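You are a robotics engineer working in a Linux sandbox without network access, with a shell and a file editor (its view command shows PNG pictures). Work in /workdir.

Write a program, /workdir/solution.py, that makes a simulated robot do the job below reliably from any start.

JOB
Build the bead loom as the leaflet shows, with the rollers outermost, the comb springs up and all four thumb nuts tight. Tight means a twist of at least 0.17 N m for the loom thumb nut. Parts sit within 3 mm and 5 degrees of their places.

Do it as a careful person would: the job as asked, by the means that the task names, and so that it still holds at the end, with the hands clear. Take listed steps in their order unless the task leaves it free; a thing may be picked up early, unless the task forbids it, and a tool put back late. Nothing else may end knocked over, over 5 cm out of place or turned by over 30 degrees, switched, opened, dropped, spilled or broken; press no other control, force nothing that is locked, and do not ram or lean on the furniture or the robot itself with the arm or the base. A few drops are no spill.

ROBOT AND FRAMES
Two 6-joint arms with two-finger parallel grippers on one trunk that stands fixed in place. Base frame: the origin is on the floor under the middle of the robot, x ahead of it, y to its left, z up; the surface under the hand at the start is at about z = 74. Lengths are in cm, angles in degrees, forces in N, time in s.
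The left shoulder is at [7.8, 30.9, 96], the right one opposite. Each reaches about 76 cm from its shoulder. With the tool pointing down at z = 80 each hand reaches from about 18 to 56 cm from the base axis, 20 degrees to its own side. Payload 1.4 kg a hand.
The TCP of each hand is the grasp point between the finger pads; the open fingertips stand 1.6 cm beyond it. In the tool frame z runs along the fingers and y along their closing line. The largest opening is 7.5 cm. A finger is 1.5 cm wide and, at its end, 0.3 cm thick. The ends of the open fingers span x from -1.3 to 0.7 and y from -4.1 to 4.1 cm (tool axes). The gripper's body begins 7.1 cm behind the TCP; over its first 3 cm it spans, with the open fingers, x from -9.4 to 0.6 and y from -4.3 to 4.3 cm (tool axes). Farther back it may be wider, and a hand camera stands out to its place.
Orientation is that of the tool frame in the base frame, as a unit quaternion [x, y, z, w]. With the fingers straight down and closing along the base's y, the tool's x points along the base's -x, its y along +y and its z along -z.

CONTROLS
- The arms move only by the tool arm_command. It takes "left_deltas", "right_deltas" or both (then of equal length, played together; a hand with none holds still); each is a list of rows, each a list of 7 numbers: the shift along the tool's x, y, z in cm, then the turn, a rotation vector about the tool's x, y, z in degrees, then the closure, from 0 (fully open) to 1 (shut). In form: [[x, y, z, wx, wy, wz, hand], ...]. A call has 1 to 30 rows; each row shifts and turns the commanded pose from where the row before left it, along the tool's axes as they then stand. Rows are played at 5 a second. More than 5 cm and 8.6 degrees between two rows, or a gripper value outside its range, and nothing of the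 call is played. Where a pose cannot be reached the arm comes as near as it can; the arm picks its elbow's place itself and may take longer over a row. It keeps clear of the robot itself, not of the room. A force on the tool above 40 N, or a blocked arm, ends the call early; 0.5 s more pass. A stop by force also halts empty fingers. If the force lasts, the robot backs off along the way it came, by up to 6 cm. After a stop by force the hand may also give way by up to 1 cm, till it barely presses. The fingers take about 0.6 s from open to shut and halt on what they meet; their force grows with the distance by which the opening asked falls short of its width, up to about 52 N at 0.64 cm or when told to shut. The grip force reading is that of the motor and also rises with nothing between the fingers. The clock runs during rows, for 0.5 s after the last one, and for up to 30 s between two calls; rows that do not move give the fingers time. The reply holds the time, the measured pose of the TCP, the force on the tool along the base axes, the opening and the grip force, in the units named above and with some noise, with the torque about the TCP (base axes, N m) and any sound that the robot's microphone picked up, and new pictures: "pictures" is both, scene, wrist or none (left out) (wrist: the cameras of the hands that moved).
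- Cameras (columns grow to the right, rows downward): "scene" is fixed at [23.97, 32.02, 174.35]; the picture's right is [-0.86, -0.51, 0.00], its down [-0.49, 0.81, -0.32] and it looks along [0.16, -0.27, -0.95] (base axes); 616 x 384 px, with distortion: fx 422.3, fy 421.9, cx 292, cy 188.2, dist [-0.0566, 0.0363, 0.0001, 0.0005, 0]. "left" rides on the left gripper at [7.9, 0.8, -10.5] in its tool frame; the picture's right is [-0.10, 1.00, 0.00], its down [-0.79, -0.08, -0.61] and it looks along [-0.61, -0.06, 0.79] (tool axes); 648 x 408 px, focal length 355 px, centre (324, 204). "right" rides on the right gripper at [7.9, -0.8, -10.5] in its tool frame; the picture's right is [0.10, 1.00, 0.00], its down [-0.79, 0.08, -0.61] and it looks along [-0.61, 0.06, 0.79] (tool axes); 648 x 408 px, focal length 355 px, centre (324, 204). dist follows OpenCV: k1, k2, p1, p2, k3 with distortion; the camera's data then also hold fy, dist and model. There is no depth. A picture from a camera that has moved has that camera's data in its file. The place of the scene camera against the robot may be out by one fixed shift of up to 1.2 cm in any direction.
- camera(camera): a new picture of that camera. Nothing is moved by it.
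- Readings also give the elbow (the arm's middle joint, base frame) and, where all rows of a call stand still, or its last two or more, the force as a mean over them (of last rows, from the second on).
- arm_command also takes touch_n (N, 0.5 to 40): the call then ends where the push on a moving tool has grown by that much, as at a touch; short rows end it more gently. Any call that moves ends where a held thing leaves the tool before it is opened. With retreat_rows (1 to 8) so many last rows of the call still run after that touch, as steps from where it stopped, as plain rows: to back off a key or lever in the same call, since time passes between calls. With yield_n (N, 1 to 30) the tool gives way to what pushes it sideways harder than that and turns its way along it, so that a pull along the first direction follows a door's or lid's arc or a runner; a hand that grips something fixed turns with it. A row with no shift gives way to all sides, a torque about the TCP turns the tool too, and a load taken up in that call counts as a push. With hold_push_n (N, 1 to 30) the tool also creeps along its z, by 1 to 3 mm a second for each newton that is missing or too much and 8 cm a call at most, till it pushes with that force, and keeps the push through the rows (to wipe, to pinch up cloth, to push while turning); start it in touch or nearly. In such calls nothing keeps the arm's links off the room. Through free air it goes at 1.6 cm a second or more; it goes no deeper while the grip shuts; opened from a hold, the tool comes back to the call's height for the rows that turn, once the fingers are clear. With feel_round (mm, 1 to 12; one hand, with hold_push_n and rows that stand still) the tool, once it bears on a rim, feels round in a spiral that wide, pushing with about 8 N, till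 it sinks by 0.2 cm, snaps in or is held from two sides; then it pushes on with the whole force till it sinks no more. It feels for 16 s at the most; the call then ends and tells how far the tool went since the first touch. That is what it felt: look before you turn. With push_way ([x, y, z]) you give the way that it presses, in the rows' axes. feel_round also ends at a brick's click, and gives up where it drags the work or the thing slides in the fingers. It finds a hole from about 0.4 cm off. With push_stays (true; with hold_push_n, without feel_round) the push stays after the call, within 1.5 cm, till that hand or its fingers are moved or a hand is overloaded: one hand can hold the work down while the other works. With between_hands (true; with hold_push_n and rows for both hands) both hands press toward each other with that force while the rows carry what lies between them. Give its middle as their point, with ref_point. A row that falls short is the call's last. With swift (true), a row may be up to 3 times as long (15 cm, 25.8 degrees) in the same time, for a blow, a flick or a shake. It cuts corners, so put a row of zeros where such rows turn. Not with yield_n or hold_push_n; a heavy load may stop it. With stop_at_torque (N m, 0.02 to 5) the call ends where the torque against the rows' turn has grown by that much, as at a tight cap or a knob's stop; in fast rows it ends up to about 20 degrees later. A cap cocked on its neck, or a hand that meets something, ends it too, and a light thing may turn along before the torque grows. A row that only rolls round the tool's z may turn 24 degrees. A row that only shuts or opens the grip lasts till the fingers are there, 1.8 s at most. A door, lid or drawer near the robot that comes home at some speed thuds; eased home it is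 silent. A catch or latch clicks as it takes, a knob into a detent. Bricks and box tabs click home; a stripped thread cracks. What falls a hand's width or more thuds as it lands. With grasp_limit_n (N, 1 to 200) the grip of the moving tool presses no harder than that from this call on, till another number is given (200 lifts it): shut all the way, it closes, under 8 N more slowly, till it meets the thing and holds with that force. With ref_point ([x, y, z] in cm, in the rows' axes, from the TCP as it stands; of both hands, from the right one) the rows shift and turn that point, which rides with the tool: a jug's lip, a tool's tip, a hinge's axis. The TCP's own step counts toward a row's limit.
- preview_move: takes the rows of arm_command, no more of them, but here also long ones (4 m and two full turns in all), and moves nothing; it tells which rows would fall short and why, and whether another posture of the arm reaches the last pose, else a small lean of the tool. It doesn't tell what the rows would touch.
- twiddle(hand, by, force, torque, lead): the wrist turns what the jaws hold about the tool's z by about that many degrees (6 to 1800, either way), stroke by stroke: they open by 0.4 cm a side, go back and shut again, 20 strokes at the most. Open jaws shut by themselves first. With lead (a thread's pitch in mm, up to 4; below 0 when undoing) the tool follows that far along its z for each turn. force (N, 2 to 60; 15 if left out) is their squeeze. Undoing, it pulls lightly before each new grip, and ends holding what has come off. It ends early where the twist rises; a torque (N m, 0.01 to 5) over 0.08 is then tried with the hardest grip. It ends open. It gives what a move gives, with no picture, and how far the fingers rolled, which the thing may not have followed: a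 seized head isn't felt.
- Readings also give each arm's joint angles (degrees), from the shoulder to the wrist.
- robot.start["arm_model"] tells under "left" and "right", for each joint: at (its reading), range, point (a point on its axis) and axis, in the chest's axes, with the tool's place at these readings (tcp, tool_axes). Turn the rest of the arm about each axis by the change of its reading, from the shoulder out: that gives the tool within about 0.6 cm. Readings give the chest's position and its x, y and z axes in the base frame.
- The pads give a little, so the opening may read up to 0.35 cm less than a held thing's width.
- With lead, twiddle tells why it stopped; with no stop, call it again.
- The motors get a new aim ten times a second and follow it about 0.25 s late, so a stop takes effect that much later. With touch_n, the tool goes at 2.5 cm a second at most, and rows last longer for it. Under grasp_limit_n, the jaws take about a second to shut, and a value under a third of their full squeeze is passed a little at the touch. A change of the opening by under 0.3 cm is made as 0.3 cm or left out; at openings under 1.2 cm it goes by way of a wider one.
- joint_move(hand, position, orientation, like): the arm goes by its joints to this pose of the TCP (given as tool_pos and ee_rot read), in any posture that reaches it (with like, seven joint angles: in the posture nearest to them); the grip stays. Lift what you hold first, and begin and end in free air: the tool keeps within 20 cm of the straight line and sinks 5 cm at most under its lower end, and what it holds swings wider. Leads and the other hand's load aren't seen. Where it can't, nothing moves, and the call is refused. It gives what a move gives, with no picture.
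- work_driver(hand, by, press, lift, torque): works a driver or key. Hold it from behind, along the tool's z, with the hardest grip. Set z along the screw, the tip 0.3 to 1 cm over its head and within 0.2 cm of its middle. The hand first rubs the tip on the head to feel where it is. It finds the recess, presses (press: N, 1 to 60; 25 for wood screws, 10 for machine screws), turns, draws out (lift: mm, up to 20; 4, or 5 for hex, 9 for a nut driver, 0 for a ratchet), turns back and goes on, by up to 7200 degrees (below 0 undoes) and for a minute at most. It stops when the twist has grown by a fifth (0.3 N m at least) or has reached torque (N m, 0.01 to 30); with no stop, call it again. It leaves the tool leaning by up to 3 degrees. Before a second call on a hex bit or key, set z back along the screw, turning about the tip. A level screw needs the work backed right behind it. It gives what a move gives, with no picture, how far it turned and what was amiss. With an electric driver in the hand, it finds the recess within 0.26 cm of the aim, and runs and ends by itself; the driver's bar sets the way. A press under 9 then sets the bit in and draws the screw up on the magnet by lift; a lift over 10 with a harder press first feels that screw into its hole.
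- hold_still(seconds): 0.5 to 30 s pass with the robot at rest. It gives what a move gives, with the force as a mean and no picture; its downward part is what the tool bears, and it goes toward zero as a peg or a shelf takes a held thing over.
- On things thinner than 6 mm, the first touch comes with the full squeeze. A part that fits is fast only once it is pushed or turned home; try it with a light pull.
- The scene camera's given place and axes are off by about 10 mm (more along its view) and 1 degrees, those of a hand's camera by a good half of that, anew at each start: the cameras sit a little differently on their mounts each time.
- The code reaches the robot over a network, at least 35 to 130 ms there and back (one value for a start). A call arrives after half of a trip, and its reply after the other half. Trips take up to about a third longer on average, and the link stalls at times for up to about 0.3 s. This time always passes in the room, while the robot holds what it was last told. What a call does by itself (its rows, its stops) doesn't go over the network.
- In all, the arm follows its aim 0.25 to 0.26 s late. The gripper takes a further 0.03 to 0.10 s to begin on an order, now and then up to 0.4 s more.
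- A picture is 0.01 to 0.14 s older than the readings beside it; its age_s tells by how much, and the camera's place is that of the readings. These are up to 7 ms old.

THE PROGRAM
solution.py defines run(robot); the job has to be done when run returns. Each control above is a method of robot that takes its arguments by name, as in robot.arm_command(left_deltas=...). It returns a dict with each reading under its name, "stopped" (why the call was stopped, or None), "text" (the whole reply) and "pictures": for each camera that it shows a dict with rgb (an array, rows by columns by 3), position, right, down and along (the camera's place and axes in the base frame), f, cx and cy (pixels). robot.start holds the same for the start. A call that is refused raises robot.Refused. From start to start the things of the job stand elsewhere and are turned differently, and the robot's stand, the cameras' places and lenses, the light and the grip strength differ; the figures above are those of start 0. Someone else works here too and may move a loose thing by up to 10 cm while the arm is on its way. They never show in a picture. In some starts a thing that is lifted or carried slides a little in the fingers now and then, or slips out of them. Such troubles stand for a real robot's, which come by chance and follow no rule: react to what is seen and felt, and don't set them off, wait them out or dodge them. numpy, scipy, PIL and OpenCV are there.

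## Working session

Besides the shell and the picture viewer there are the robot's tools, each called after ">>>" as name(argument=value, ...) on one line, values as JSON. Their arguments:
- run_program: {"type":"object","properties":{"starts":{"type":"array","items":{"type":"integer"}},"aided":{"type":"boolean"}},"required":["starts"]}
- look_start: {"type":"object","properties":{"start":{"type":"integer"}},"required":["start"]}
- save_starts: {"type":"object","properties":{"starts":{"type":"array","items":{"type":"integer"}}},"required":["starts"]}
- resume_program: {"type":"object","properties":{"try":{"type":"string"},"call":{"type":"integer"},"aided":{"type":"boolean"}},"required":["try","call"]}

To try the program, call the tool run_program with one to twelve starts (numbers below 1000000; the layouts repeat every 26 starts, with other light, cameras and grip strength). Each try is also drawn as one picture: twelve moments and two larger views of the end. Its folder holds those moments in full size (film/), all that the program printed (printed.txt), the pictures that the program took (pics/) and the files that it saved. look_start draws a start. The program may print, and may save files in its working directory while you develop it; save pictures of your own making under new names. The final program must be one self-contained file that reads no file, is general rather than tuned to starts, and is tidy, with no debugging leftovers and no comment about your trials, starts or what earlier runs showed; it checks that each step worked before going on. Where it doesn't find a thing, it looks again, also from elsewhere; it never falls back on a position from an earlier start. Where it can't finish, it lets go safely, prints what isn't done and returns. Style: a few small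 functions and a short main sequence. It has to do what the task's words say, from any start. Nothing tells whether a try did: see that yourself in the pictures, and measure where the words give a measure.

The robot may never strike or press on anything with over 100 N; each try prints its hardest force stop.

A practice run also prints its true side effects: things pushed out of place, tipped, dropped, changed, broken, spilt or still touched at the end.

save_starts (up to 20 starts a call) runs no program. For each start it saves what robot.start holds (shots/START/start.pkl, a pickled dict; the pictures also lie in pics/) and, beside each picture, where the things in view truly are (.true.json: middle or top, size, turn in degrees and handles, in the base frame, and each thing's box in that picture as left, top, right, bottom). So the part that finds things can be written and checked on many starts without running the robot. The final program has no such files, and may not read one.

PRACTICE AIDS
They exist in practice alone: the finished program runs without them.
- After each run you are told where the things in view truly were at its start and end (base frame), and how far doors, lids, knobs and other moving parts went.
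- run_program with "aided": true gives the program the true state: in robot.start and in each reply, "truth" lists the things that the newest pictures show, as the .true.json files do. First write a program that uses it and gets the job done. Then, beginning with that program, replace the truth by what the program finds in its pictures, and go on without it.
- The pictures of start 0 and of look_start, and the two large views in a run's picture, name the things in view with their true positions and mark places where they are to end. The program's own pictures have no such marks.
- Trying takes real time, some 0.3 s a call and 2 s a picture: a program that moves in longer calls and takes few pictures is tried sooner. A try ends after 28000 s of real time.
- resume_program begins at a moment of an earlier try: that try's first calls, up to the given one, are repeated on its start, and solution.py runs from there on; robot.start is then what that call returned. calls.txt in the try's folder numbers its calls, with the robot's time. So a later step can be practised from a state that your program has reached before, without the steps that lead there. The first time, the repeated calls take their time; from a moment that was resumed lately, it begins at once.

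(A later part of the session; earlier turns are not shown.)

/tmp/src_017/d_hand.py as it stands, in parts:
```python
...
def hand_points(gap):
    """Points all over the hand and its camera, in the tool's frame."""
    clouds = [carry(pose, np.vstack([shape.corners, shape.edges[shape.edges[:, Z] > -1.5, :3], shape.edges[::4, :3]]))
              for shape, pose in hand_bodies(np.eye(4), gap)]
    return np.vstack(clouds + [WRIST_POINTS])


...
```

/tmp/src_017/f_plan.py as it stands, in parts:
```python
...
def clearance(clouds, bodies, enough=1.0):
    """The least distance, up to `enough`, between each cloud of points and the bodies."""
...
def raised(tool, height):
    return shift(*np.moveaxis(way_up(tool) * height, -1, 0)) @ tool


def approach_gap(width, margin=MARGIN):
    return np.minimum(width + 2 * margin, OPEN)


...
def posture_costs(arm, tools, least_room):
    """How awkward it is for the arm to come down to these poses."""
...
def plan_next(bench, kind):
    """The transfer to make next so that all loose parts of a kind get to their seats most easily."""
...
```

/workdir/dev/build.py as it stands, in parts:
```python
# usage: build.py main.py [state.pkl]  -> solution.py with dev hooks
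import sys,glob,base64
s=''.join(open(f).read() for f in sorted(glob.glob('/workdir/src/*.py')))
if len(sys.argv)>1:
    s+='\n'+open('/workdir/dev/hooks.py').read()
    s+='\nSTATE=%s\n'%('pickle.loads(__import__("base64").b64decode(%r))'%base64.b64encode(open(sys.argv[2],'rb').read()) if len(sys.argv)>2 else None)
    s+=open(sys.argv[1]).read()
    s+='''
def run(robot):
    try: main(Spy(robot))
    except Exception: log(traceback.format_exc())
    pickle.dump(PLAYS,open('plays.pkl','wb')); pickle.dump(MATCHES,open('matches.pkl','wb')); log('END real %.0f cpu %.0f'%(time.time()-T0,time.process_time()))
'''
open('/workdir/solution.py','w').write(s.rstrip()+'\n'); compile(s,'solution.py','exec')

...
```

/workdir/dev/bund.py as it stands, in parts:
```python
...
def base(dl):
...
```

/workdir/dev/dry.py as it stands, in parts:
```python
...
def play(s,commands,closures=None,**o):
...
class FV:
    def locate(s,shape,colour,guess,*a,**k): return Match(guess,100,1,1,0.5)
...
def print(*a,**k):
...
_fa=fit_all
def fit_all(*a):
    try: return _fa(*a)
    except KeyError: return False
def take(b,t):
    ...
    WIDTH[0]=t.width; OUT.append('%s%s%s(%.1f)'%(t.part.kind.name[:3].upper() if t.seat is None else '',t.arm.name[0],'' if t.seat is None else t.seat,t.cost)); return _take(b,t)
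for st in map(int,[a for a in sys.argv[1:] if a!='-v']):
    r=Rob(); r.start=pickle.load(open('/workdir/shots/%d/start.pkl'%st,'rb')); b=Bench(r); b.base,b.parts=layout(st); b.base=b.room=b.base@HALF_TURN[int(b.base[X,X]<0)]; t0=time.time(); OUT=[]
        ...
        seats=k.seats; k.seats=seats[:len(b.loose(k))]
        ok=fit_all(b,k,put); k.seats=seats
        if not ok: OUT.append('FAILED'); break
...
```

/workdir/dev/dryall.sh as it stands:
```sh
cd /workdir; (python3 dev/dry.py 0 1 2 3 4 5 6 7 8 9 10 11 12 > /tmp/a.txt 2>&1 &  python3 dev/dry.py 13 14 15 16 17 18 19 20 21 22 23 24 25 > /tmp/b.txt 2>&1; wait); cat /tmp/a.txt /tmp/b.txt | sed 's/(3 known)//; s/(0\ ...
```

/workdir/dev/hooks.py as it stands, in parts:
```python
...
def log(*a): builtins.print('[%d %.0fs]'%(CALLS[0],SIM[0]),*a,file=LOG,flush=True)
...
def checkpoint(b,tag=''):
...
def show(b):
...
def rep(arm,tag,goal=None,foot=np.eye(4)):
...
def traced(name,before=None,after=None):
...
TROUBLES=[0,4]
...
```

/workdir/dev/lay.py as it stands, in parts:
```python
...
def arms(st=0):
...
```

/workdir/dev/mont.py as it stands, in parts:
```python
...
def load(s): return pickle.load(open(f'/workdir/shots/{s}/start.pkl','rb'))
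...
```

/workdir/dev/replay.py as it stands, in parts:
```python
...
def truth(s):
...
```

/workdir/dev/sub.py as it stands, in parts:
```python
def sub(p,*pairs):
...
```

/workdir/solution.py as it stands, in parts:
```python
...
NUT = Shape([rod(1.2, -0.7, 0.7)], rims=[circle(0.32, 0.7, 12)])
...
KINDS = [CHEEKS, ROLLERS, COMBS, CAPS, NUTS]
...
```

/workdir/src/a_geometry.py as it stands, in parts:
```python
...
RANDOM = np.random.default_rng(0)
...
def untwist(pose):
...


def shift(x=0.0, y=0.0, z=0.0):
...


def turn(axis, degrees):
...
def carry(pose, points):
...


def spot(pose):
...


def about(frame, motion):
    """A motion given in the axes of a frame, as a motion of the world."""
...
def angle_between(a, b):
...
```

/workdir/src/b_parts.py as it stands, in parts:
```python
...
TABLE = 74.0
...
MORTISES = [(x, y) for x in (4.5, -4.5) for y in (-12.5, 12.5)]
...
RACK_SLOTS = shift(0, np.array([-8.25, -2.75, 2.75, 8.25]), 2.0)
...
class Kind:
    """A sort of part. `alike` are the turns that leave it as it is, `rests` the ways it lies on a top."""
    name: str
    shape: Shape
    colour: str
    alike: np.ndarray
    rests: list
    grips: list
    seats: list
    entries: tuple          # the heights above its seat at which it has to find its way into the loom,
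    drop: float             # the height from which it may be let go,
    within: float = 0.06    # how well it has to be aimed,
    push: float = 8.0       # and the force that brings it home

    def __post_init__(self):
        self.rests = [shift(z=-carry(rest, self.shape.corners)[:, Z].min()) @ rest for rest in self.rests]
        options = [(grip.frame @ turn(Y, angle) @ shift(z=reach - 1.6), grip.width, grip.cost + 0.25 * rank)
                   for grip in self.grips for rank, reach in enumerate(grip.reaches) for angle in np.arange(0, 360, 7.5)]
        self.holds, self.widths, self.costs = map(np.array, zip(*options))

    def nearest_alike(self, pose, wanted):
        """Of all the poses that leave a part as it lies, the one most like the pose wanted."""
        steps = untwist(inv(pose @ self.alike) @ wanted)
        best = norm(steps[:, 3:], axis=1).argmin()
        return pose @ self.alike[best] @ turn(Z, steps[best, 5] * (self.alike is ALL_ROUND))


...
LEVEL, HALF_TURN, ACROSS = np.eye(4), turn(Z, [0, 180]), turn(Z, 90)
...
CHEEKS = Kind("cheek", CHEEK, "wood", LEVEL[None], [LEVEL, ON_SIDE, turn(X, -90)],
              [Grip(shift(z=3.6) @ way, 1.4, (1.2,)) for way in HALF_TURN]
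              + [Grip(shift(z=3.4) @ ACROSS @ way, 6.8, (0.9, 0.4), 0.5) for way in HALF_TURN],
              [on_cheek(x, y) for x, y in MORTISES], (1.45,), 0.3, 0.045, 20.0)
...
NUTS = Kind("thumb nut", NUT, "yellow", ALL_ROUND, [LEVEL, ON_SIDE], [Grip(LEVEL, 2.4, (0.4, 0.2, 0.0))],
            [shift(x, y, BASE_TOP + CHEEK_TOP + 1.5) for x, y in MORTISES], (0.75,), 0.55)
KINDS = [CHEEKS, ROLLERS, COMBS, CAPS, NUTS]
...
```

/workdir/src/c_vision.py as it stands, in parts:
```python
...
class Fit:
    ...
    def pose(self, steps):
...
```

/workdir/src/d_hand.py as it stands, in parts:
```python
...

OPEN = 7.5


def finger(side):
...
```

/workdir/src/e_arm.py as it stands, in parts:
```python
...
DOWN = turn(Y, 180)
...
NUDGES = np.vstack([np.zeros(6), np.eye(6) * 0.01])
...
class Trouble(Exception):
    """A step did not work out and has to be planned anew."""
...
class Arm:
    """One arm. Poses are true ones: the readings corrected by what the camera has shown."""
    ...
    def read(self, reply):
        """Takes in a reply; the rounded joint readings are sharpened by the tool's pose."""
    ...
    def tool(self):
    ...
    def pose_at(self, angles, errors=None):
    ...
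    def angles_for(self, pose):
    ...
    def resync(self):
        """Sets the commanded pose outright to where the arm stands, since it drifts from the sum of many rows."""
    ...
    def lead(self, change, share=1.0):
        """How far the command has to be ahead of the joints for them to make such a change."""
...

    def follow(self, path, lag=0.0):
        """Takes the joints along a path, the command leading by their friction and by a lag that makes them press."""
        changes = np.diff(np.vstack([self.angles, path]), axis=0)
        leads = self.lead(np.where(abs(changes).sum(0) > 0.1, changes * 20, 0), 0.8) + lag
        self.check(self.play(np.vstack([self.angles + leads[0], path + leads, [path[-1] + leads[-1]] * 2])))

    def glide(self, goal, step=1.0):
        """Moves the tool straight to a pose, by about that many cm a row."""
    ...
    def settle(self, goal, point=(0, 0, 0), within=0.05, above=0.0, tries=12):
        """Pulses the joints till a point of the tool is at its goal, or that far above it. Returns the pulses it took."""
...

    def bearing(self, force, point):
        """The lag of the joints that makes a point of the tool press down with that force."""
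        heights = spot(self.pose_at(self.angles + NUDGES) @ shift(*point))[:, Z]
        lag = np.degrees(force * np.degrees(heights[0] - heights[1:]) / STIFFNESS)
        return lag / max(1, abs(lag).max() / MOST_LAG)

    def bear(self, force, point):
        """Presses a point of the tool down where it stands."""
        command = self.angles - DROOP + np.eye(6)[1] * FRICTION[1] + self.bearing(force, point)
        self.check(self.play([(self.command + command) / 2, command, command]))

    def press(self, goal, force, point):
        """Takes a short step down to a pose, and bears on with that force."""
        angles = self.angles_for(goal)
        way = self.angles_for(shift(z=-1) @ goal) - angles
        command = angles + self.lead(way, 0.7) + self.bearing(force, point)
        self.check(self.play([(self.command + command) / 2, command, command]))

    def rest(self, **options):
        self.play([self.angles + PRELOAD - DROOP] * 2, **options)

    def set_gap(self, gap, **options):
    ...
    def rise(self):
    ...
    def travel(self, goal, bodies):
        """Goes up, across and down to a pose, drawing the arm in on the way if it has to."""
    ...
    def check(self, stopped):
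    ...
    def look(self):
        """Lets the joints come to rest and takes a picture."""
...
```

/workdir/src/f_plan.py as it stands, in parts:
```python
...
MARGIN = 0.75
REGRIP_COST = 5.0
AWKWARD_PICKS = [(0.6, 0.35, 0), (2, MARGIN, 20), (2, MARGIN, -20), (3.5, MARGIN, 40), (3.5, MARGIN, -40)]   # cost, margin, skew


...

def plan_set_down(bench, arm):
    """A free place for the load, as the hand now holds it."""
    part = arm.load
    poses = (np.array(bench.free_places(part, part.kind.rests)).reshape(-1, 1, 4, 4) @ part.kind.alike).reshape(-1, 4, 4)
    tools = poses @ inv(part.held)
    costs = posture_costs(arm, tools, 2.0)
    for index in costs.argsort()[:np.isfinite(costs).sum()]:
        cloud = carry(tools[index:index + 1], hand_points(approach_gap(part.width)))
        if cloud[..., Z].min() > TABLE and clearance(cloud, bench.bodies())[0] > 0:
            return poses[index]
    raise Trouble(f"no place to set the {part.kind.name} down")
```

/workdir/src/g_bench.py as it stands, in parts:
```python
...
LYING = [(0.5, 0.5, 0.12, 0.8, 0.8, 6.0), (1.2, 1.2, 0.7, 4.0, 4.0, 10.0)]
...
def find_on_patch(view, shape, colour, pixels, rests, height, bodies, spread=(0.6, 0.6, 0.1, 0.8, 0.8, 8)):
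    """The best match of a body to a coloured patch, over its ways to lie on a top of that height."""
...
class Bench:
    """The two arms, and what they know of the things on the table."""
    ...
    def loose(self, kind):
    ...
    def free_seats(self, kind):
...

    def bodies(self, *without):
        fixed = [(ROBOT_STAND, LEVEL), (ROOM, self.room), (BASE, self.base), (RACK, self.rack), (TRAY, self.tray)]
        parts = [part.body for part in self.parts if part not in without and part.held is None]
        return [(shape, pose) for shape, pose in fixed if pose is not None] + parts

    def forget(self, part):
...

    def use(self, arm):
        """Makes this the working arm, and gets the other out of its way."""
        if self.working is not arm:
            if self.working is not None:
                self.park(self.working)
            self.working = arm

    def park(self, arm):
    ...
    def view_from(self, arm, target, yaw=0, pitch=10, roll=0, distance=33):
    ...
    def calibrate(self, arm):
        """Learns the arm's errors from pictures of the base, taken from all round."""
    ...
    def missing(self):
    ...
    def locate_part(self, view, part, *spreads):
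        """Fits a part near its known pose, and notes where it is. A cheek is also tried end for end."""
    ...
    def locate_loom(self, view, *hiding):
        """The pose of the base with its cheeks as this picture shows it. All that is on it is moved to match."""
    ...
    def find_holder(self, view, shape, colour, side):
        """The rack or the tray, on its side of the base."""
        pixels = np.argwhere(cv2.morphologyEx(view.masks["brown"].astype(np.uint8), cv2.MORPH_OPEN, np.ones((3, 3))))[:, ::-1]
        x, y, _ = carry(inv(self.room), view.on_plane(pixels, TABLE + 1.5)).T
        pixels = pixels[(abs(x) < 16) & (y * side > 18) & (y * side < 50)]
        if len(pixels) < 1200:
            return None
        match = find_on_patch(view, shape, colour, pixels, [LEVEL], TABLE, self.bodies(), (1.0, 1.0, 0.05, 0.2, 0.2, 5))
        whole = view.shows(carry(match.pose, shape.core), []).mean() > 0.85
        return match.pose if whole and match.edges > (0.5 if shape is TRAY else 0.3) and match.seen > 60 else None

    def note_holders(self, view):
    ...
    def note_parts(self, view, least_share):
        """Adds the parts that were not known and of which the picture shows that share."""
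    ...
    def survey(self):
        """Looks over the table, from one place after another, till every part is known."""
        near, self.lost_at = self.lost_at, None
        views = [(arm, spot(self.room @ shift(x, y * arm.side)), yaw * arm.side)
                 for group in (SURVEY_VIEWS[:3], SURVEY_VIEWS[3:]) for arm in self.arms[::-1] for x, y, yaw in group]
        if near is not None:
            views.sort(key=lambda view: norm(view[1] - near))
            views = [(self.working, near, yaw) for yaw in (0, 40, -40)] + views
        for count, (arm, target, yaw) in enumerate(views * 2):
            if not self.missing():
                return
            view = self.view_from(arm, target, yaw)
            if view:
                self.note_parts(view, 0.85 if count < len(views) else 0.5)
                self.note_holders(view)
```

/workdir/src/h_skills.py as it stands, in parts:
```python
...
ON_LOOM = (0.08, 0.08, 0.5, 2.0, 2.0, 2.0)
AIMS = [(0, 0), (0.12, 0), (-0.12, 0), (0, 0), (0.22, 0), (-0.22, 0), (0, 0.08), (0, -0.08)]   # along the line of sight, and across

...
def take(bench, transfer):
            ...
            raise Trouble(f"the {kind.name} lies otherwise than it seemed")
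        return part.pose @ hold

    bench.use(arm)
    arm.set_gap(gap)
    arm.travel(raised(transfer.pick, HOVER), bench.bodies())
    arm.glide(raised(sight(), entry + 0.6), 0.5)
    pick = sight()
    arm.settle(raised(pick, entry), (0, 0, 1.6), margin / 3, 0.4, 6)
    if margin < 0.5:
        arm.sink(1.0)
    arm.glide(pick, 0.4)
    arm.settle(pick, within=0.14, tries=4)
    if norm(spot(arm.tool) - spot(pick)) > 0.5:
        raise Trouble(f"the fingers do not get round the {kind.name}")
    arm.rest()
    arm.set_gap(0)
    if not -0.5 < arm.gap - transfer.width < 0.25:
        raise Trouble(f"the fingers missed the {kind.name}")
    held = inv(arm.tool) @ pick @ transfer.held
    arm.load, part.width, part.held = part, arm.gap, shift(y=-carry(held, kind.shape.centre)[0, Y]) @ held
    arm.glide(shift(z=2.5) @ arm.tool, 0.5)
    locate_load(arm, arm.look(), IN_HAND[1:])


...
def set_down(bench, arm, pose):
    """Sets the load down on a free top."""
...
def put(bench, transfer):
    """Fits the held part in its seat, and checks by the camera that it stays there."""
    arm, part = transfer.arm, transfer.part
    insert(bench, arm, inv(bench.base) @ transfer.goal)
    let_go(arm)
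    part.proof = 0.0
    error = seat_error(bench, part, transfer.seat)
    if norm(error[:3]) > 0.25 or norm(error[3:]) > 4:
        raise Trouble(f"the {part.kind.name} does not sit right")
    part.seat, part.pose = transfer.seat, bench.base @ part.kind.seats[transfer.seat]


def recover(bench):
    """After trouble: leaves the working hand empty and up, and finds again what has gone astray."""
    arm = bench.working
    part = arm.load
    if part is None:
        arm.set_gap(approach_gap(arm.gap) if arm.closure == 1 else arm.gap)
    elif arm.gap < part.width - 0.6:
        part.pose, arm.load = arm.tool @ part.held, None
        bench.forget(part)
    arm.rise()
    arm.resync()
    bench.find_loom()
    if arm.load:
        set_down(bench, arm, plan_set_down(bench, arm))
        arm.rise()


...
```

```bash
cd /workdir && cat dev/sub.py && python3 - <<'E'
exec(open('dev/sub.py').read())
sub('src/e_arm.py',
('''    def follow(self, path, lag=0.0):
        """Takes the joints along a path, the command leading by their friction and by a lag that makes them press."""
        changes = np.diff(np.vstack([self.angles, path]), axis=0)
        leads = self.lead(np.where(abs(changes).sum(0) > 0.1, changes * 20, 0), 0.8) + lag
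        self.check(self.play(np.vstack([self.angles + leads[0], path + leads, [path[-1] + leads[-1]] * 2])))
''','''    def commands_for(self, path, lag=0.0):
        """Commands that take the joints along a path: they lead by the friction, and by a lag that makes the tool press."""
        changes = np.diff(np.vstack([self.angles, path]), axis=0)
        leads = self.lead(np.where(abs(changes).sum(0) > 0.1, changes * 20, 0), 0.8) + lag
        return np.vstack([self.angles + leads[0], path + leads, [path[-1] + leads[-1]] * 2])

    def follow(self, path):
        self.check(self.play(self.commands_for(path)))
'''),
('''    def bearing(self, force, point):
        """The lag of the joints that makes a point of the tool press down with that force."""
        heights = spot(self.pose_at(self.angles + NUDGES) @ shift(*point))[:, Z]
''','''    def bearing(self, angles, force, point):
        """The lag of the joints that makes a point of the tool press down with that force."""
        heights = spot(self.pose_at(angles + NUDGES) @ shift(*point))[:, Z]
'''),
("FRICTION[1] + self.bearing(force, point)","FRICTION[1] + self.bearing(self.angles, force, point)"),
("self.lead(way, 0.7) + self.bearing(force, point)","self.lead(way, 0.7) + self.bearing(angles, force, point)"),
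('''    def rest(self, **options):''','''    def screw(self, axis, turns, torque):
        """Turns the tool clockwise about an upright axis, a row to each angle, bearing down a little. True if the twist stops it."""
        path = self.angles_for(about(axis, turn(Z, -turns)) @ self.tool)
        lags = np.array([self.bearing(angles, 3.0, FINGERTIPS) for angles in path])
        stopped = self.play(self.commands_for(path, lags), stop_at_torque=torque)
        if stopped and "torque" in stopped:
            return True
        self.check(stopped)
        return False

    def rest(self, **options):'''))
sub('src/d_hand.py',("OPEN = 7.5\n","OPEN = 7.5\nFINGERTIPS = (0, 0, 1.6)\n"))
sub('src/b_parts.py',
("    push: float = 8.0       # and the force that brings it home\n","    push: float = 8.0       # the force that brings it home,\n    proud: float = 0.25     # and how far above its seat it may then stand\n"),
("for x, y in MORTISES], (0.75,), 0.55)","for x, y in MORTISES], (0.75,), 0.55, proud=0.6)"))
sub('src/g_bench.py',
('''        match = find_on_patch(view, shape, colour, pixels, [LEVEL], TABLE, self.bodies(), (1.0, 1.0, 0.05, 0.2, 0.2, 5))
''','''        spread, pitch = (1.0, 1.0, 0.05, 0.2, 0.2, 5), RACK_SLOTS[1, Y, 3] - RACK_SLOTS[0, Y, 3]
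        first = find_on_patch(view, shape, colour, pixels, [LEVEL], TABLE, self.bodies(), spread)
        others = [view.locate(shape, colour, first.pose @ shift(y=step), spread, self.bodies()) for step in (-pitch, pitch)]
        match = max(first, *others, key=lambda match: match.score)
'''),
('''            if not self.missing():
                return
            view = self.view_from(arm, target, yaw)
            if view:
                self.note_parts(view, 0.85 if count < len(views) else 0.5)
                self.note_holders(view)
''','''            if self.missing() and (view := self.view_from(arm, target, yaw)):
                self.note_parts(view, 0.85 if count < len(views) else 0.5)
                self.note_holders(view)
        self.tell_ends()

    def tell_ends(self):
        """Looks at the loose cheeks till it is clear of each which end is which."""
        for yaw in (0, 25, -25, 50, -50):
            doubtful = [cheek for cheek in self.loose(CHEEKS) if cheek.proof < 0.15]
            if doubtful and (view := self.view_from(self.arm_near(doubtful[0].pose), spot(doubtful[0].pose), yaw, 20, 0, 28)):
                for cheek in doubtful:
                    self.locate_part(view, cheek, LYING[0])
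'''),
('''    def use(self, arm):''','''    def arm_near(self, pose):
        return min(self.arms, key=lambda arm: norm(spot(pose) - spot(arm.shoulder)))

    def use(self, arm):'''))
sub('src/f_plan.py',
('''def plan_set_down(bench, arm):''','''def plan_stroke(bench, nut):
    """An arm, and its tool's poses on a nut's seat along a clockwise stroke that is long and needs little lean."""
    seat, points, options = bench.base @ NUTS.seats[nut.seat], hand_points(approach_gap(NUTS.widths[0])), []
    for arm, lean in itertools.product(bench.arms, np.arange(-36, 37, 4)):
        holds = turn(Z, -np.arange(0, 360, STROKE_STEP)) @ shift(z=0.013 * abs(lean) - 0.35) @ turn(Y, lean) @ DOWN @ shift(z=-1.6)
        costs = posture_costs(arm, seat @ holds, 4.0)
        if (usable := np.isfinite(costs)).any():
            costs[usable] += np.where(clearance(carry(seat @ holds[usable], points), bench.bodies(nut)) > 0.1, 0, np.inf)
        for count in range(4, 19, 2):
            strokes = (np.arange(len(holds))[:, None] + np.arange(count + 1)) % len(holds)
            totals = costs[strokes].mean(1) + 20 / count + bench.troubles * RANDOM.uniform(0, 0.3, len(strokes))
            options.append((totals.min(), arm, holds[strokes[totals.argmin()]]))
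    cost, arm, holds = min(options, key=lambda option: option[0])
    if not np.isfinite(cost):
        raise Trouble("no hand can turn the thumb nut")
    return arm, holds


def plan_set_down(bench, arm):'''),
("REGRIP_COST = 5.0\n","REGRIP_COST = 5.0\nSTROKE_STEP = 7.5\n"))
sub('src/h_skills.py',
("(0, 0, 1.6), margin / 3","FINGERTIPS, margin / 3"),
("    arm.set_gap(0)\n    if not -0.5","    arm.set_gap(0, grasp_limit_n=FULL_GRIP)\n    if not -0.5"),
("if norm(error[:3]) > 0.25 or norm(error[3:]) > 4:","if norm(error[:2]) > 0.25 or abs(error[Z]) > part.kind.proud or norm(error[3:]) > 4:"),
('''def recover(bench):''','''def tighten(bench, nut):
    """Runs a nut down its stud in strokes with a light grip, and makes it tight in a slow one with the full grip."""
    arm, holds = plan_stroke(bench, nut)
    gap, snug = approach_gap(NUTS.widths[0]), False

    def sight():
        view = arm.look()
        seat = bench.locate_loom(view) @ NUTS.seats[nut.seat]
        if not bench.locate_part(view, nut, ON_LOOM).good:
            bench.forget(nut)
            raise Trouble("the thumb nut is not on its stud")
        return seat

    bench.use(arm)
    arm.set_gap(gap)
    arm.travel(raised(bench.base @ NUTS.seats[nut.seat] @ holds[0], 2.0), bench.bodies())
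    arm.glide(sight() @ holds[0], 0.4)
    for _ in range(int(8 * 360 / STROKE_STEP / len(holds))):
        seat = sight()
        down = nut.pose[Z, 3] - seat[Z, 3] < 0.15
        arm.settle(seat @ holds[0], FINGERTIPS, 0.12, tries=4)
        arm.rest()
        arm.set_gap(0, grasp_limit_n=FULL_GRIP if snug else LIGHT_GRIP)
        if abs(arm.gap - NUTS.widths[0]) > 0.5:
            raise Trouble("the fingers missed the thumb nut")
        if snug:
            stopped = arm.screw(seat, np.arange(1, 28) * 0.6, TIGHT)
        else:
            stopped = arm.screw(seat, np.arange(1, len(holds)) * STROKE_STEP, SNUG)
        arm.rest()
        arm.set_gap(gap)
        if snug and stopped and down:
            nut.tight = True
            arm.glide(raised(arm.tool, 2.0), 0.5)
            return
        snug = stopped
        reached = norm(untwist(inv(arm.tool) @ seat @ holds)[:, 3:], axis=1).argmin()
        arm.follow(arm.angles_for(seat @ holds[max(reached - 1, 0)::-1]))
    raise Trouble("the thumb nut does not get tight")


def recover(bench):'''),
("AIMS = [","LIGHT_GRIP, FULL_GRIP = 10, 200\nSNUG, TIGHT = 0.1, 0.25     # N m\nAIMS = ["))
s=open('src/h_skills.py').read()
s=s[:s.index('def fit_all(')]+'''def fit_one(bench, kind):
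    """Moves a loose part to its seat, or to where it can be held better."""
    if bench.lost_at is not None or not bench.loose(kind):
        bench.survey()
    transfer = plan_next(bench, kind)
    take(bench, transfer)
    if transfer.seat is None:
        set_down(bench, transfer.arm, transfer.goal)
        transfer.arm.rise()
    else:
        put(bench, transfer)
        bench.troubles = 0


def fit_all(bench, kind):
    """Fits every part of a kind; whatever goes wrong is cleared up and planned anew."""
    troubled = False
    for _ in range(2 * len(kind.seats) + 12):
        try:
            if troubled:
                recover(bench)
            troubled = False
            if bench.slack_nuts():
                tighten(bench, bench.slack_nuts()[0])
            elif bench.free_seats(kind):
                fit_one(bench, kind)
            else:
                return True
        except Trouble as trouble:
            print(f"{kind.name}: {trouble}")
            troubled, bench.troubles = True, bench.troubles + 1
    return False
'''
open('src/h_skills.py','w').write(s)
sub('src/g_bench.py',('''    def bodies(self, *without):''','''    def slack_nuts(self):
        return [part for part in self.parts if part.kind is NUTS and part.seat is not None and not part.tight]

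    def bodies(self, *without):'''))
sub('dev/dry.py',("fit_all(b,k,put)","fit_all(b,k)"),("for st in map(","def tighten(b,n):\n    arm,h=plan_stroke(b,n); n.tight=True; OUT.append('<%s %d/%d>'%(arm.name[0],angle_between(h[0][:3,2],np.array([0,0,-1])).round(),(len(h)-1)*7.5))\nfor st in map("))
E
bash dev/dryall.sh | sed 's/|.*|/|/' 
```

```text
def sub(p,*pairs):
    p='/workdir/'+p; s=open(p).read()
    for a,b in pairs:
        assert s.count(a)==1,(p,a,s.count(a))
        s=s.replace(a,b)
    open(p,'w').write(s)
def between(p,a,b):
    s=open('/workdir/'+p).read(); i=s.index(a); return s[i:s.index(b,i)] if b else s[i:]
0 |  THUr(2.5) l1 <l 8/135> r0(1.2) <r 24/135> r2 <r 4/135> 38s 411
1 |  r0 <r 12/135> r2 <r 0/135> r1(3.4) <l 4/135> 28s 386
2 |  l1 <l 0/135> r0 <r 0/135> r2 <r 0/135> 28s 360
3 |  r1(3.4) <l 0/135> r0 <r 4/135> r2 <l 0/135> 32s 391
4 |  r0(1.7) <r 28/120> r2 <r 8/135> THUr(5.2) l1 <l 20/135> 29s 415
5 |  l1(2.3) <l 0/135> r0 <r 4/135> r2 <l 0/135> 29s 364
6 |  l1 <l 4/135> r0 <r 12/135> r2(1.0) <r 0/135> 28s 361
7 |  r0 <r 12/135> r2 <r 0/135> r1(3.4) <l 4/135> 30s 384
8 |  r0 <r 0/135> r2 <r 0/135> r1(2.0) <l 0/135> 32s 365
9 |  THUr(5.9) l1 <l 8/135> r0(2.2) <r 24/135> r2 <r 4/135> 31s 415
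10 |  l1(2.7) <l 8/135> r0(5.4) <l 32/120> r2 <l 8/135> 29s 390
11 |  l1 <l 8/135> r0(1.6) <r 24/135> r2 <r 4/135> 17s 385
12 |  r0 <r 12/135> r2 <r 0/135> r1(3.4) <l 4/135> 11s 357
13 |  l1(3.7) <l 0/135> r0(1.7) <r 20/135> r2 <r 4/135> 24s 385
14 |  l1 <l 8/135> r0(1.7) <r 24/135> r2(1.0) <r 4/135> 23s 388
15 |  l1(3.6) <l 0/135> r0 <r 20/135> r2 <r 4/135> 25s 381
16 |  l1(1.5) <l 0/135> r0(1.0) <l 12/135> r2 <l 0/135> 29s 385
17 |  l1(1.2) <l 0/135> r0(1.7) <l 16/135> r2(1.0) <l 0/135> 23s 363
18 |  r0(2.2) <r 24/135> r2 <r 4/135> THUr(4.8) l1 <l 8/135> 34s 416
19 |  l1(2.4) <l 8/135> r0(2.3) <l 32/120> r2 <l 8/135> 25s 386
20 |  l1(2.6) <l 0/135> r0 <r 8/135> r2 <r 0/135> 31s 363
21 |  l1 <l 0/135> r0 <r 8/135> r2 <r 0/135> 30s 363
22 |  r0(1.2) <r 24/135> r2 <r 4/135> THUr(4.8) l1 <l 8/135> 38s 432
23 |  THUr(4.5) l1 <l 8/135> r0(1.7) <r 24/135> r2(1.6) <r 4/135> 31s 385
24 |  r1(3.4) <l 16/135> r0(1.2) <r 16/135> r2 <r 0/135> 18s 364
25 |  l1 <l 8/135> r0(3.4) <l 32/120> r2(1.0) <l 8/135> 19s 387
```

```bash
cd /workdir && cat >> dev/hooks.py <<'E'
_screw=Arm.screw
def screw(s,axis,turns,torque):
    t0=s.tool; r=_screw(s,axis,turns,torque); d=untwist(inv(axis)@s.tool@inv(t0)@axis); P=s.reply
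    log('  SCREW stop',r,'of %.0f'%turns[-1],'went',d,'T',np.array(P[s.name+'_wrist_torque']),'F',np.array(P[s.name+'_contact_force']),'gap',s.gap,'grip',P[s.name+'_grasp_force'],'lag',s.command-s.motors)
    return r
Arm.screw=screw
def nut_truth(robot,at):
    T=[t for t in (robot.truth['things'] if isinstance(robot.truth,dict) else robot.truth or []) if 'nut' in t['name']]
    return T and min(T,key=lambda t:norm(np.array(t['centre'])-at))
_lp=Bench.locate_part
def locate_part(b,view,part,*s):
    m=_lp(b,view,part,*s)
    if part.kind is NUTS and part.seat is not None:
        t=nut_truth(b.arms[0].robot,spot(part.pose)); log('  NUT',untwist(inv(b.base@NUTS.seats[part.seat])@part.pose)[:5],'truth',t and {k:v for k,v in t.items() if k not in('name','size','box')})
    if part.kind is CHEEKS: log('    proof %.2f'%part.proof)
    return m
Bench.locate_part=locate_part
traced('tighten',None,lambda r,b,n:checkpoint(b,'tight'))
traced('plan_stroke',None,lambda r,b,n:log('  stroke',r[0].name,'lean %.0f'%angle_between(r[1][0][:3,2],np.array([0,0,-1])),len(r[1]),r[0].angles_for(b.base@NUTS.seats[n.seat]@r[1][[0,-1]])))
E
cat > dev/m7.py <<'E'
def which(robot):
    return STARTS[min(STARTS,key=lambda k:norm(np.array(k)-robot.start['left_tool_pos']))]
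def half(end):
    Bench.free_seats=lambda b,kind:[s for s in range(len(kind.seats)) if s%2==end and s not in {p.seat for p in b.parts if p.kind is kind}]
def main(robot):
    end,stairs=which(robot); half(end); TROUBLES[1]=5
    b=Bench(robot)
    for a in b.arms: a.resync()
    b.park(b.arms[1])
    for a in b.arms:
        b.calibrate(a); log(a.name,a.errors,untwist(a.mount))
    checkpoint(b); b.survey(); show(b); checkpoint(b)
    for kind in KINDS:
        if not fit_all(b,kind): return
    if stairs:
        nut=[p for p in b.parts if p.tight and p.seat>1][0]; arm,holds=plan_stroke(b,nut); b.use(arm); seat=b.base@NUTS.seats[nut.seat]
        arm.set_gap(3.9); arm.travel(raised(seat@holds[0],2),b.bodies()); seat=b.locate_loom(arm.look())@NUTS.seats[nut.seat]; arm.glide(seat@holds[0],.4); arm.settle(seat@holds[0],FINGERTIPS,.1)
        arm.rest(); arm.set_gap(0,grasp_limit_n=200)
        for T in (.15,.25,.35,.5,.7):
            arm.screw(seat,np.arange(1,28)*.5,T); arm.rest(); rep(arm,'rest'); v=arm.look(); b.locate_loom(v); b.locate_part(v,nut,ON_LOOM)
        arm.set_gap(3.9); arm.rise()
    checkpoint(b)
E
python3 - <<'E'
import pickle
S={tuple(pickle.load(open(f'/workdir/shots/{s}/start.pkl','rb'))['left_tool_pos']):v for s,v in {0:(0,0),2:(1,1),19:(0,1),4:(1,0)}.items()}
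open('/workdir/dev/m7.py','a').write('STARTS=%r\n'%S); print(S)
E
python3 dev/build.py dev/m7.py
```

```text
{(28.41, 42.86, 98.87): (0, 0), (32.43, 9.48, 95.99): (1, 1), (25.39, 47.09, 95.7): (0, 1), (28.76, 42.32, 95.67): (1, 0)}
```

>>> run_program(starts=[0,2,4,19], aided=true)

```text
start 0: the program ran to its end; ended at 606 s after 345 calls; force stops 1, the hardest at 40 N; side effects: none; picture: runs/018_start0/film.png
truly, at the start (base frame, cm): loom base middle [47.3, 7.1, 75.1], turned -90.0 degrees; loom cheek middle [47.6, 34.6, 78.5], turned -69.0 degrees; saddle cap middle [61.5, 22.6, 74.7], turned -87.0 degrees; loom cheek middle [52.8, 36.6, 78.5], turned 111.0 degrees; saddle cap middle [60.7, 1.1, 74.7], turned -74.0 degrees; loom cheek middle [57.9, 38.5, 78.5], turned -69.0 degrees; saddle cap middle [63.3, -19.7, 74.7], turned 169.0 degrees; loom cheek middle [63.1, 40.5, 78.5], turned -69.0 degrees; saddle cap middle [61.1, -32.2, 74.7], turned 48.0 degrees; warp roller middle [42.3, -16.7, 75.9], turned -90.0 degrees; comb bar middle [42.3, -26.9, 75.9], turned -90.0 degrees; warp roller middle [42.3, -22.1, 75.9], turned -90.0 degrees; comb bar middle [42.3, -31.5, 75.9], turned -90.0 degrees; loom thumb nut middle [34.3, -37.8, 74.7], turned -52.0 degrees; loom thumb nut middle [58.8, -12.8, 74.7], turned -26.0 degrees; loom thumb nut middle [53.1, -36.3, 74.7], turned -46.0 degrees
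truly, at the end (base frame, cm): loom base middle [47.3, 7.1, 75.1], turned -90.0 degrees; loom cheek middle [42.8, -5.4, 78.7], turned -90.0 degrees; saddle cap middle [61.5, 22.6, 74.7], turned -87.0 degrees; loom cheek middle [52.8, 36.6, 78.5], turned 111.0 degrees; saddle cap middle [60.7, 1.1, 74.7], turned -74.0 degrees; loom cheek middle [51.8, -5.4, 78.7], turned -90.0 degrees; saddle cap middle [68.2, -27.6, 74.7], turned 166.0 degrees; loom cheek middle [63.0, 40.5, 78.5], turned -69.0 degrees; saddle cap middle [51.8, -5.5, 81.3], turned 90.0 degrees; warp roller middle [47.3, -7.4, 79.2], turned -90.0 degrees; comb bar middle [47.2, -3.4, 80.8], turned -90.0 degrees; warp roller middle [42.3, -22.1, 75.9], turned -90.0 degrees; comb bar middle [42.3, -31.5, 75.9], turned -90.0 degrees; loom thumb nut middle [34.3, -37.8, 74.7], turned -52.0 degrees; loom thumb nut middle [58.8, -12.8, 74.7], turned -26.0 degrees; loom thumb nut middle [53.1, -36.3, 74.7], turned -46.0 degrees

start 2: the program ran to its end; ended at 1120 s after 769 calls; force stops 0; side effects: loom comb on the floor; loom nut is still touched; picture: runs/018_start2/film.png
truly, at the start (base frame, cm): loom base middle [40.2, 0.0, 75.1], turned -90.0 degrees; loom cheek middle [36.0, 32.7, 78.5], turned -112.0 degrees; saddle cap middle [53.5, 17.1, 74.7], turned 37.0 degrees; loom cheek middle [41.1, 30.7, 78.5], turned 68.0 degrees; saddle cap middle [54.1, 5.4, 74.7], turned -92.0 degrees; loom cheek middle [46.2, 28.6, 78.5], turned -112.0 degrees; saddle cap middle [54.8, -5.8, 74.7], turned -88.0 degrees; loom cheek middle [51.3, 26.6, 78.5], turned -112.0 degrees; saddle cap middle [55.0, -20.3, 74.7], turned -76.0 degrees; warp roller middle [35.2, -23.8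, 75.9], turned -90.0 degrees; comb bar middle [43.3, -42.7, 75.2], turned -44.0 degrees; warp roller middle [54.2, -39.6, 75.2], turned 148.0 degrees; comb bar middle [29.6, -44.0, 75.2], turned -67.0 degrees; loom thumb nut middle [48.3, -23.8, 74.7], turned 96.0 degrees; loom thumb nut middle [25.5, -16.3, 74.7], turned -149.0 degrees; loom thumb nut middle [55.8, -29.5, 74.7], turned -120.0 degrees
truly, at the end (base frame, cm): loom base middle [35.4, -1.8, 75.1], turned -77.0 degrees; loom cheek middle [22.9, 0.9, 89.2], turned 76.0 degrees; loom cheek middle [41.1, 30.7, 78.5], turned 68.0 degrees; saddle cap middle [22.0, 1.2, 91.6], turned -104.0 degrees; loom cheek middle [28.1, 9.3, 78.7], turned 103.0 degrees; saddle cap middle [54.8, -5.8, 74.7], turned -88.0 degrees; loom cheek middle [51.3, 26.6, 78.5], turned -112.0 degrees; saddle cap middle [55.0, -20.3, 74.7], turned -76.0 degrees; warp roller middle [60.0, 11.2, 75.2], turned 6.0 degrees; comb bar middle [43.3, -42.7, 75.2], turned -44.0 degrees; warp roller middle [54.2, -39.6, 75.2], turned 148.0 degrees; loom thumb nut middle [48.3, -23.8, 74.7], turned 96.0 degrees; loom thumb nut middle [51.0, -34.5, 74.7], turned 140.0 degrees; loom thumb nut middle [21.2, 1.3, 93.4], turned 159.0 degrees; loom thumb nut middle [55.8, -29.5, 74.7], turned -120.0 degrees; roller cradle middle [35.2, -31.0, 75.0], turned -90.0 degrees

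start 4: the program ran to its end; ended at 970 s after 566 calls; force stops 0; side effects: none; picture: runs/018_start4/film.png
truly, at the start (base frame, cm): loom base middle [50.8, 3.5, 75.1], turned -90.0 degrees; loom cheek middle [41.7, 34.1, 78.5], turned -93.0 degrees; saddle cap middle [61.3, 24.6, 74.7], turned 56.0 degrees; loom cheek middle [47.2, 33.9, 78.5], turned 87.0 degrees; saddle cap middle [64.3, 17.2, 74.7], turned -69.0 degrees; loom cheek middle [52.6, 33.6, 78.5], turned -93.0 degrees; saddle cap middle [68.6, -18.6, 74.7], turned -43.0 degrees; loom cheek middle [58.1, 33.3, 78.5], turned -93.0 degrees; saddle cap middle [62.6, -38.6, 74.7], turned 60.0 degrees; warp roller middle [45.8, -20.3, 75.9], turned -90.0 degrees; comb bar middle [45.8, -30.5, 75.9], turned -90.0 degrees; warp roller middle [45.8, -25.7, 75.9], turned -90.0 degrees; comb bar middle [40.8, -40.9, 75.2], turned 55.0 degrees; loom thumb nut middle [57.6, -35.1, 74.7], turned -59.0 degrees; loom thumb nut middle [63.0, -20.5, 74.7], turned 156.0 degrees; loom thumb nut middle [66.3, -30.7, 74.7], turned 12.0 degrees
truly, at the end (base frame, cm): loom base middle [50.8, 3.5, 75.1], turned -90.0 degrees; loom cheek middle [55.3, 16.0, 78.7], turned 90.0 degrees; saddle cap middle [61.3, 24.6, 74.7], turned 56.0 degrees; loom cheek middle [46.3, 16.0, 78.7], turned 90.0 degrees; saddle cap middle [55.3, 16.0, 81.3], turned -90.0 degrees; loom cheek middle [52.6, 33.6, 78.5], turned -93.0 degrees; saddle cap middle [68.6, -18.6, 74.7], turned -43.0 degrees; loom cheek middle [58.1, 33.4, 78.5], turned -93.0 degrees; saddle cap middle [62.6, -38.6, 74.7], turned 60.0 degrees; warp roller middle [45.8, -20.5, 75.9], turned -90.0 degrees; comb bar middle [45.8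, -30.6, 75.9], turned -90.0 degrees; warp roller middle [50.8, 18.0, 79.2], turned -90.0 degrees; comb bar middle [50.8, 14.0, 80.8], turned -90.0 degrees; loom thumb nut middle [57.6, -35.1, 74.7], turned -59.0 degrees; loom thumb nut middle [63.0, -20.5, 74.7], turned 156.0 degrees; loom thumb nut middle [66.3, -30.7, 74.7], turned 12.0 degrees

start 19: the program ran to its end; ended at 2226 s after 1588 calls; force stops 1, the hardest at 40 N; side effects: loom nut is still touched; picture: runs/018_start19/film.png
truly, at the start (base frame, cm): loom base middle [47.3, 14.2, 75.1], turned -90.0 degrees; loom cheek middle [40.6, 43.9, 78.5], turned -86.0 degrees; saddle cap middle [62.3, 30.2, 74.7], turned -105.0 degrees; loom cheek middle [46.1, 44.3, 78.5], turned 94.0 degrees; saddle cap middle [33.7, -0.3, 74.7], turned 129.0 degrees; loom cheek middle [51.5, 44.7, 78.5], turned -86.0 degrees; saddle cap middle [62.2, 13.5, 74.7], turned -81.0 degrees; loom cheek middle [57.0, 45.2, 78.5], turned -86.0 degrees; saddle cap middle [62.2, -0.3, 74.7], turned -104.0 degrees; warp roller middle [33.6, -11.7, 75.2], turned 150.0 degrees; comb bar middle [66.3, -20.4, 75.2], turned 162.0 degrees; warp roller middle [42.3, -15.0, 75.9], turned -90.0 degrees; comb bar middle [35.2, -29.1, 75.2], turned 179.0 degrees; loom thumb nut middle [54.4, -8.4, 74.7], turned -173.0 degrees; loom thumb nut middle [64.7, -8.3, 74.7], turned -124.0 degrees; loom thumb nut middle [50.8, -29.5, 74.7], turned -80.0 degrees
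truly, at the end (base frame, cm): loom base middle [47.3, 14.1, 75.1], turned -90.0 degrees; loom cheek middle [42.7, 1.6, 78.8], turned -90.0 degrees; saddle cap middle [51.2, 1.5, 82.6], turned -90.0 degrees; loom cheek middle [51.6, 1.6, 80.0], turned -90.0 degrees; saddle cap middle [42.6, 1.6, 81.4], turned 91.0 degrees; loom cheek middle [51.5, 44.7, 78.5], turned -86.0 degrees; saddle cap middle [62.2, 13.5, 74.7], turned -81.0 degrees; loom cheek middle [57.0, 45.2, 78.5], turned -86.0 degrees; saddle cap middle [62.2, -0.3, 74.7], turned -104.0 degrees; warp roller middle [47.2, -0.4, 79.9], turned 90.0 degrees; comb bar middle [66.3, -20.4, 75.2], turned 162.0 degrees; warp roller middle [42.3, -15.0, 75.9], turned -90.0 degrees; comb bar middle [47.0, 3.6, 81.4], turned 90.0 degrees; loom thumb nut middle [51.8, 1.8, 85.1], turned 131.0 degrees; loom thumb nut middle [64.7, -8.3, 74.7], turned -124.0 degrees; loom thumb nut middle [50.8, -29.5, 74.7], turned -80.0 degrees
```

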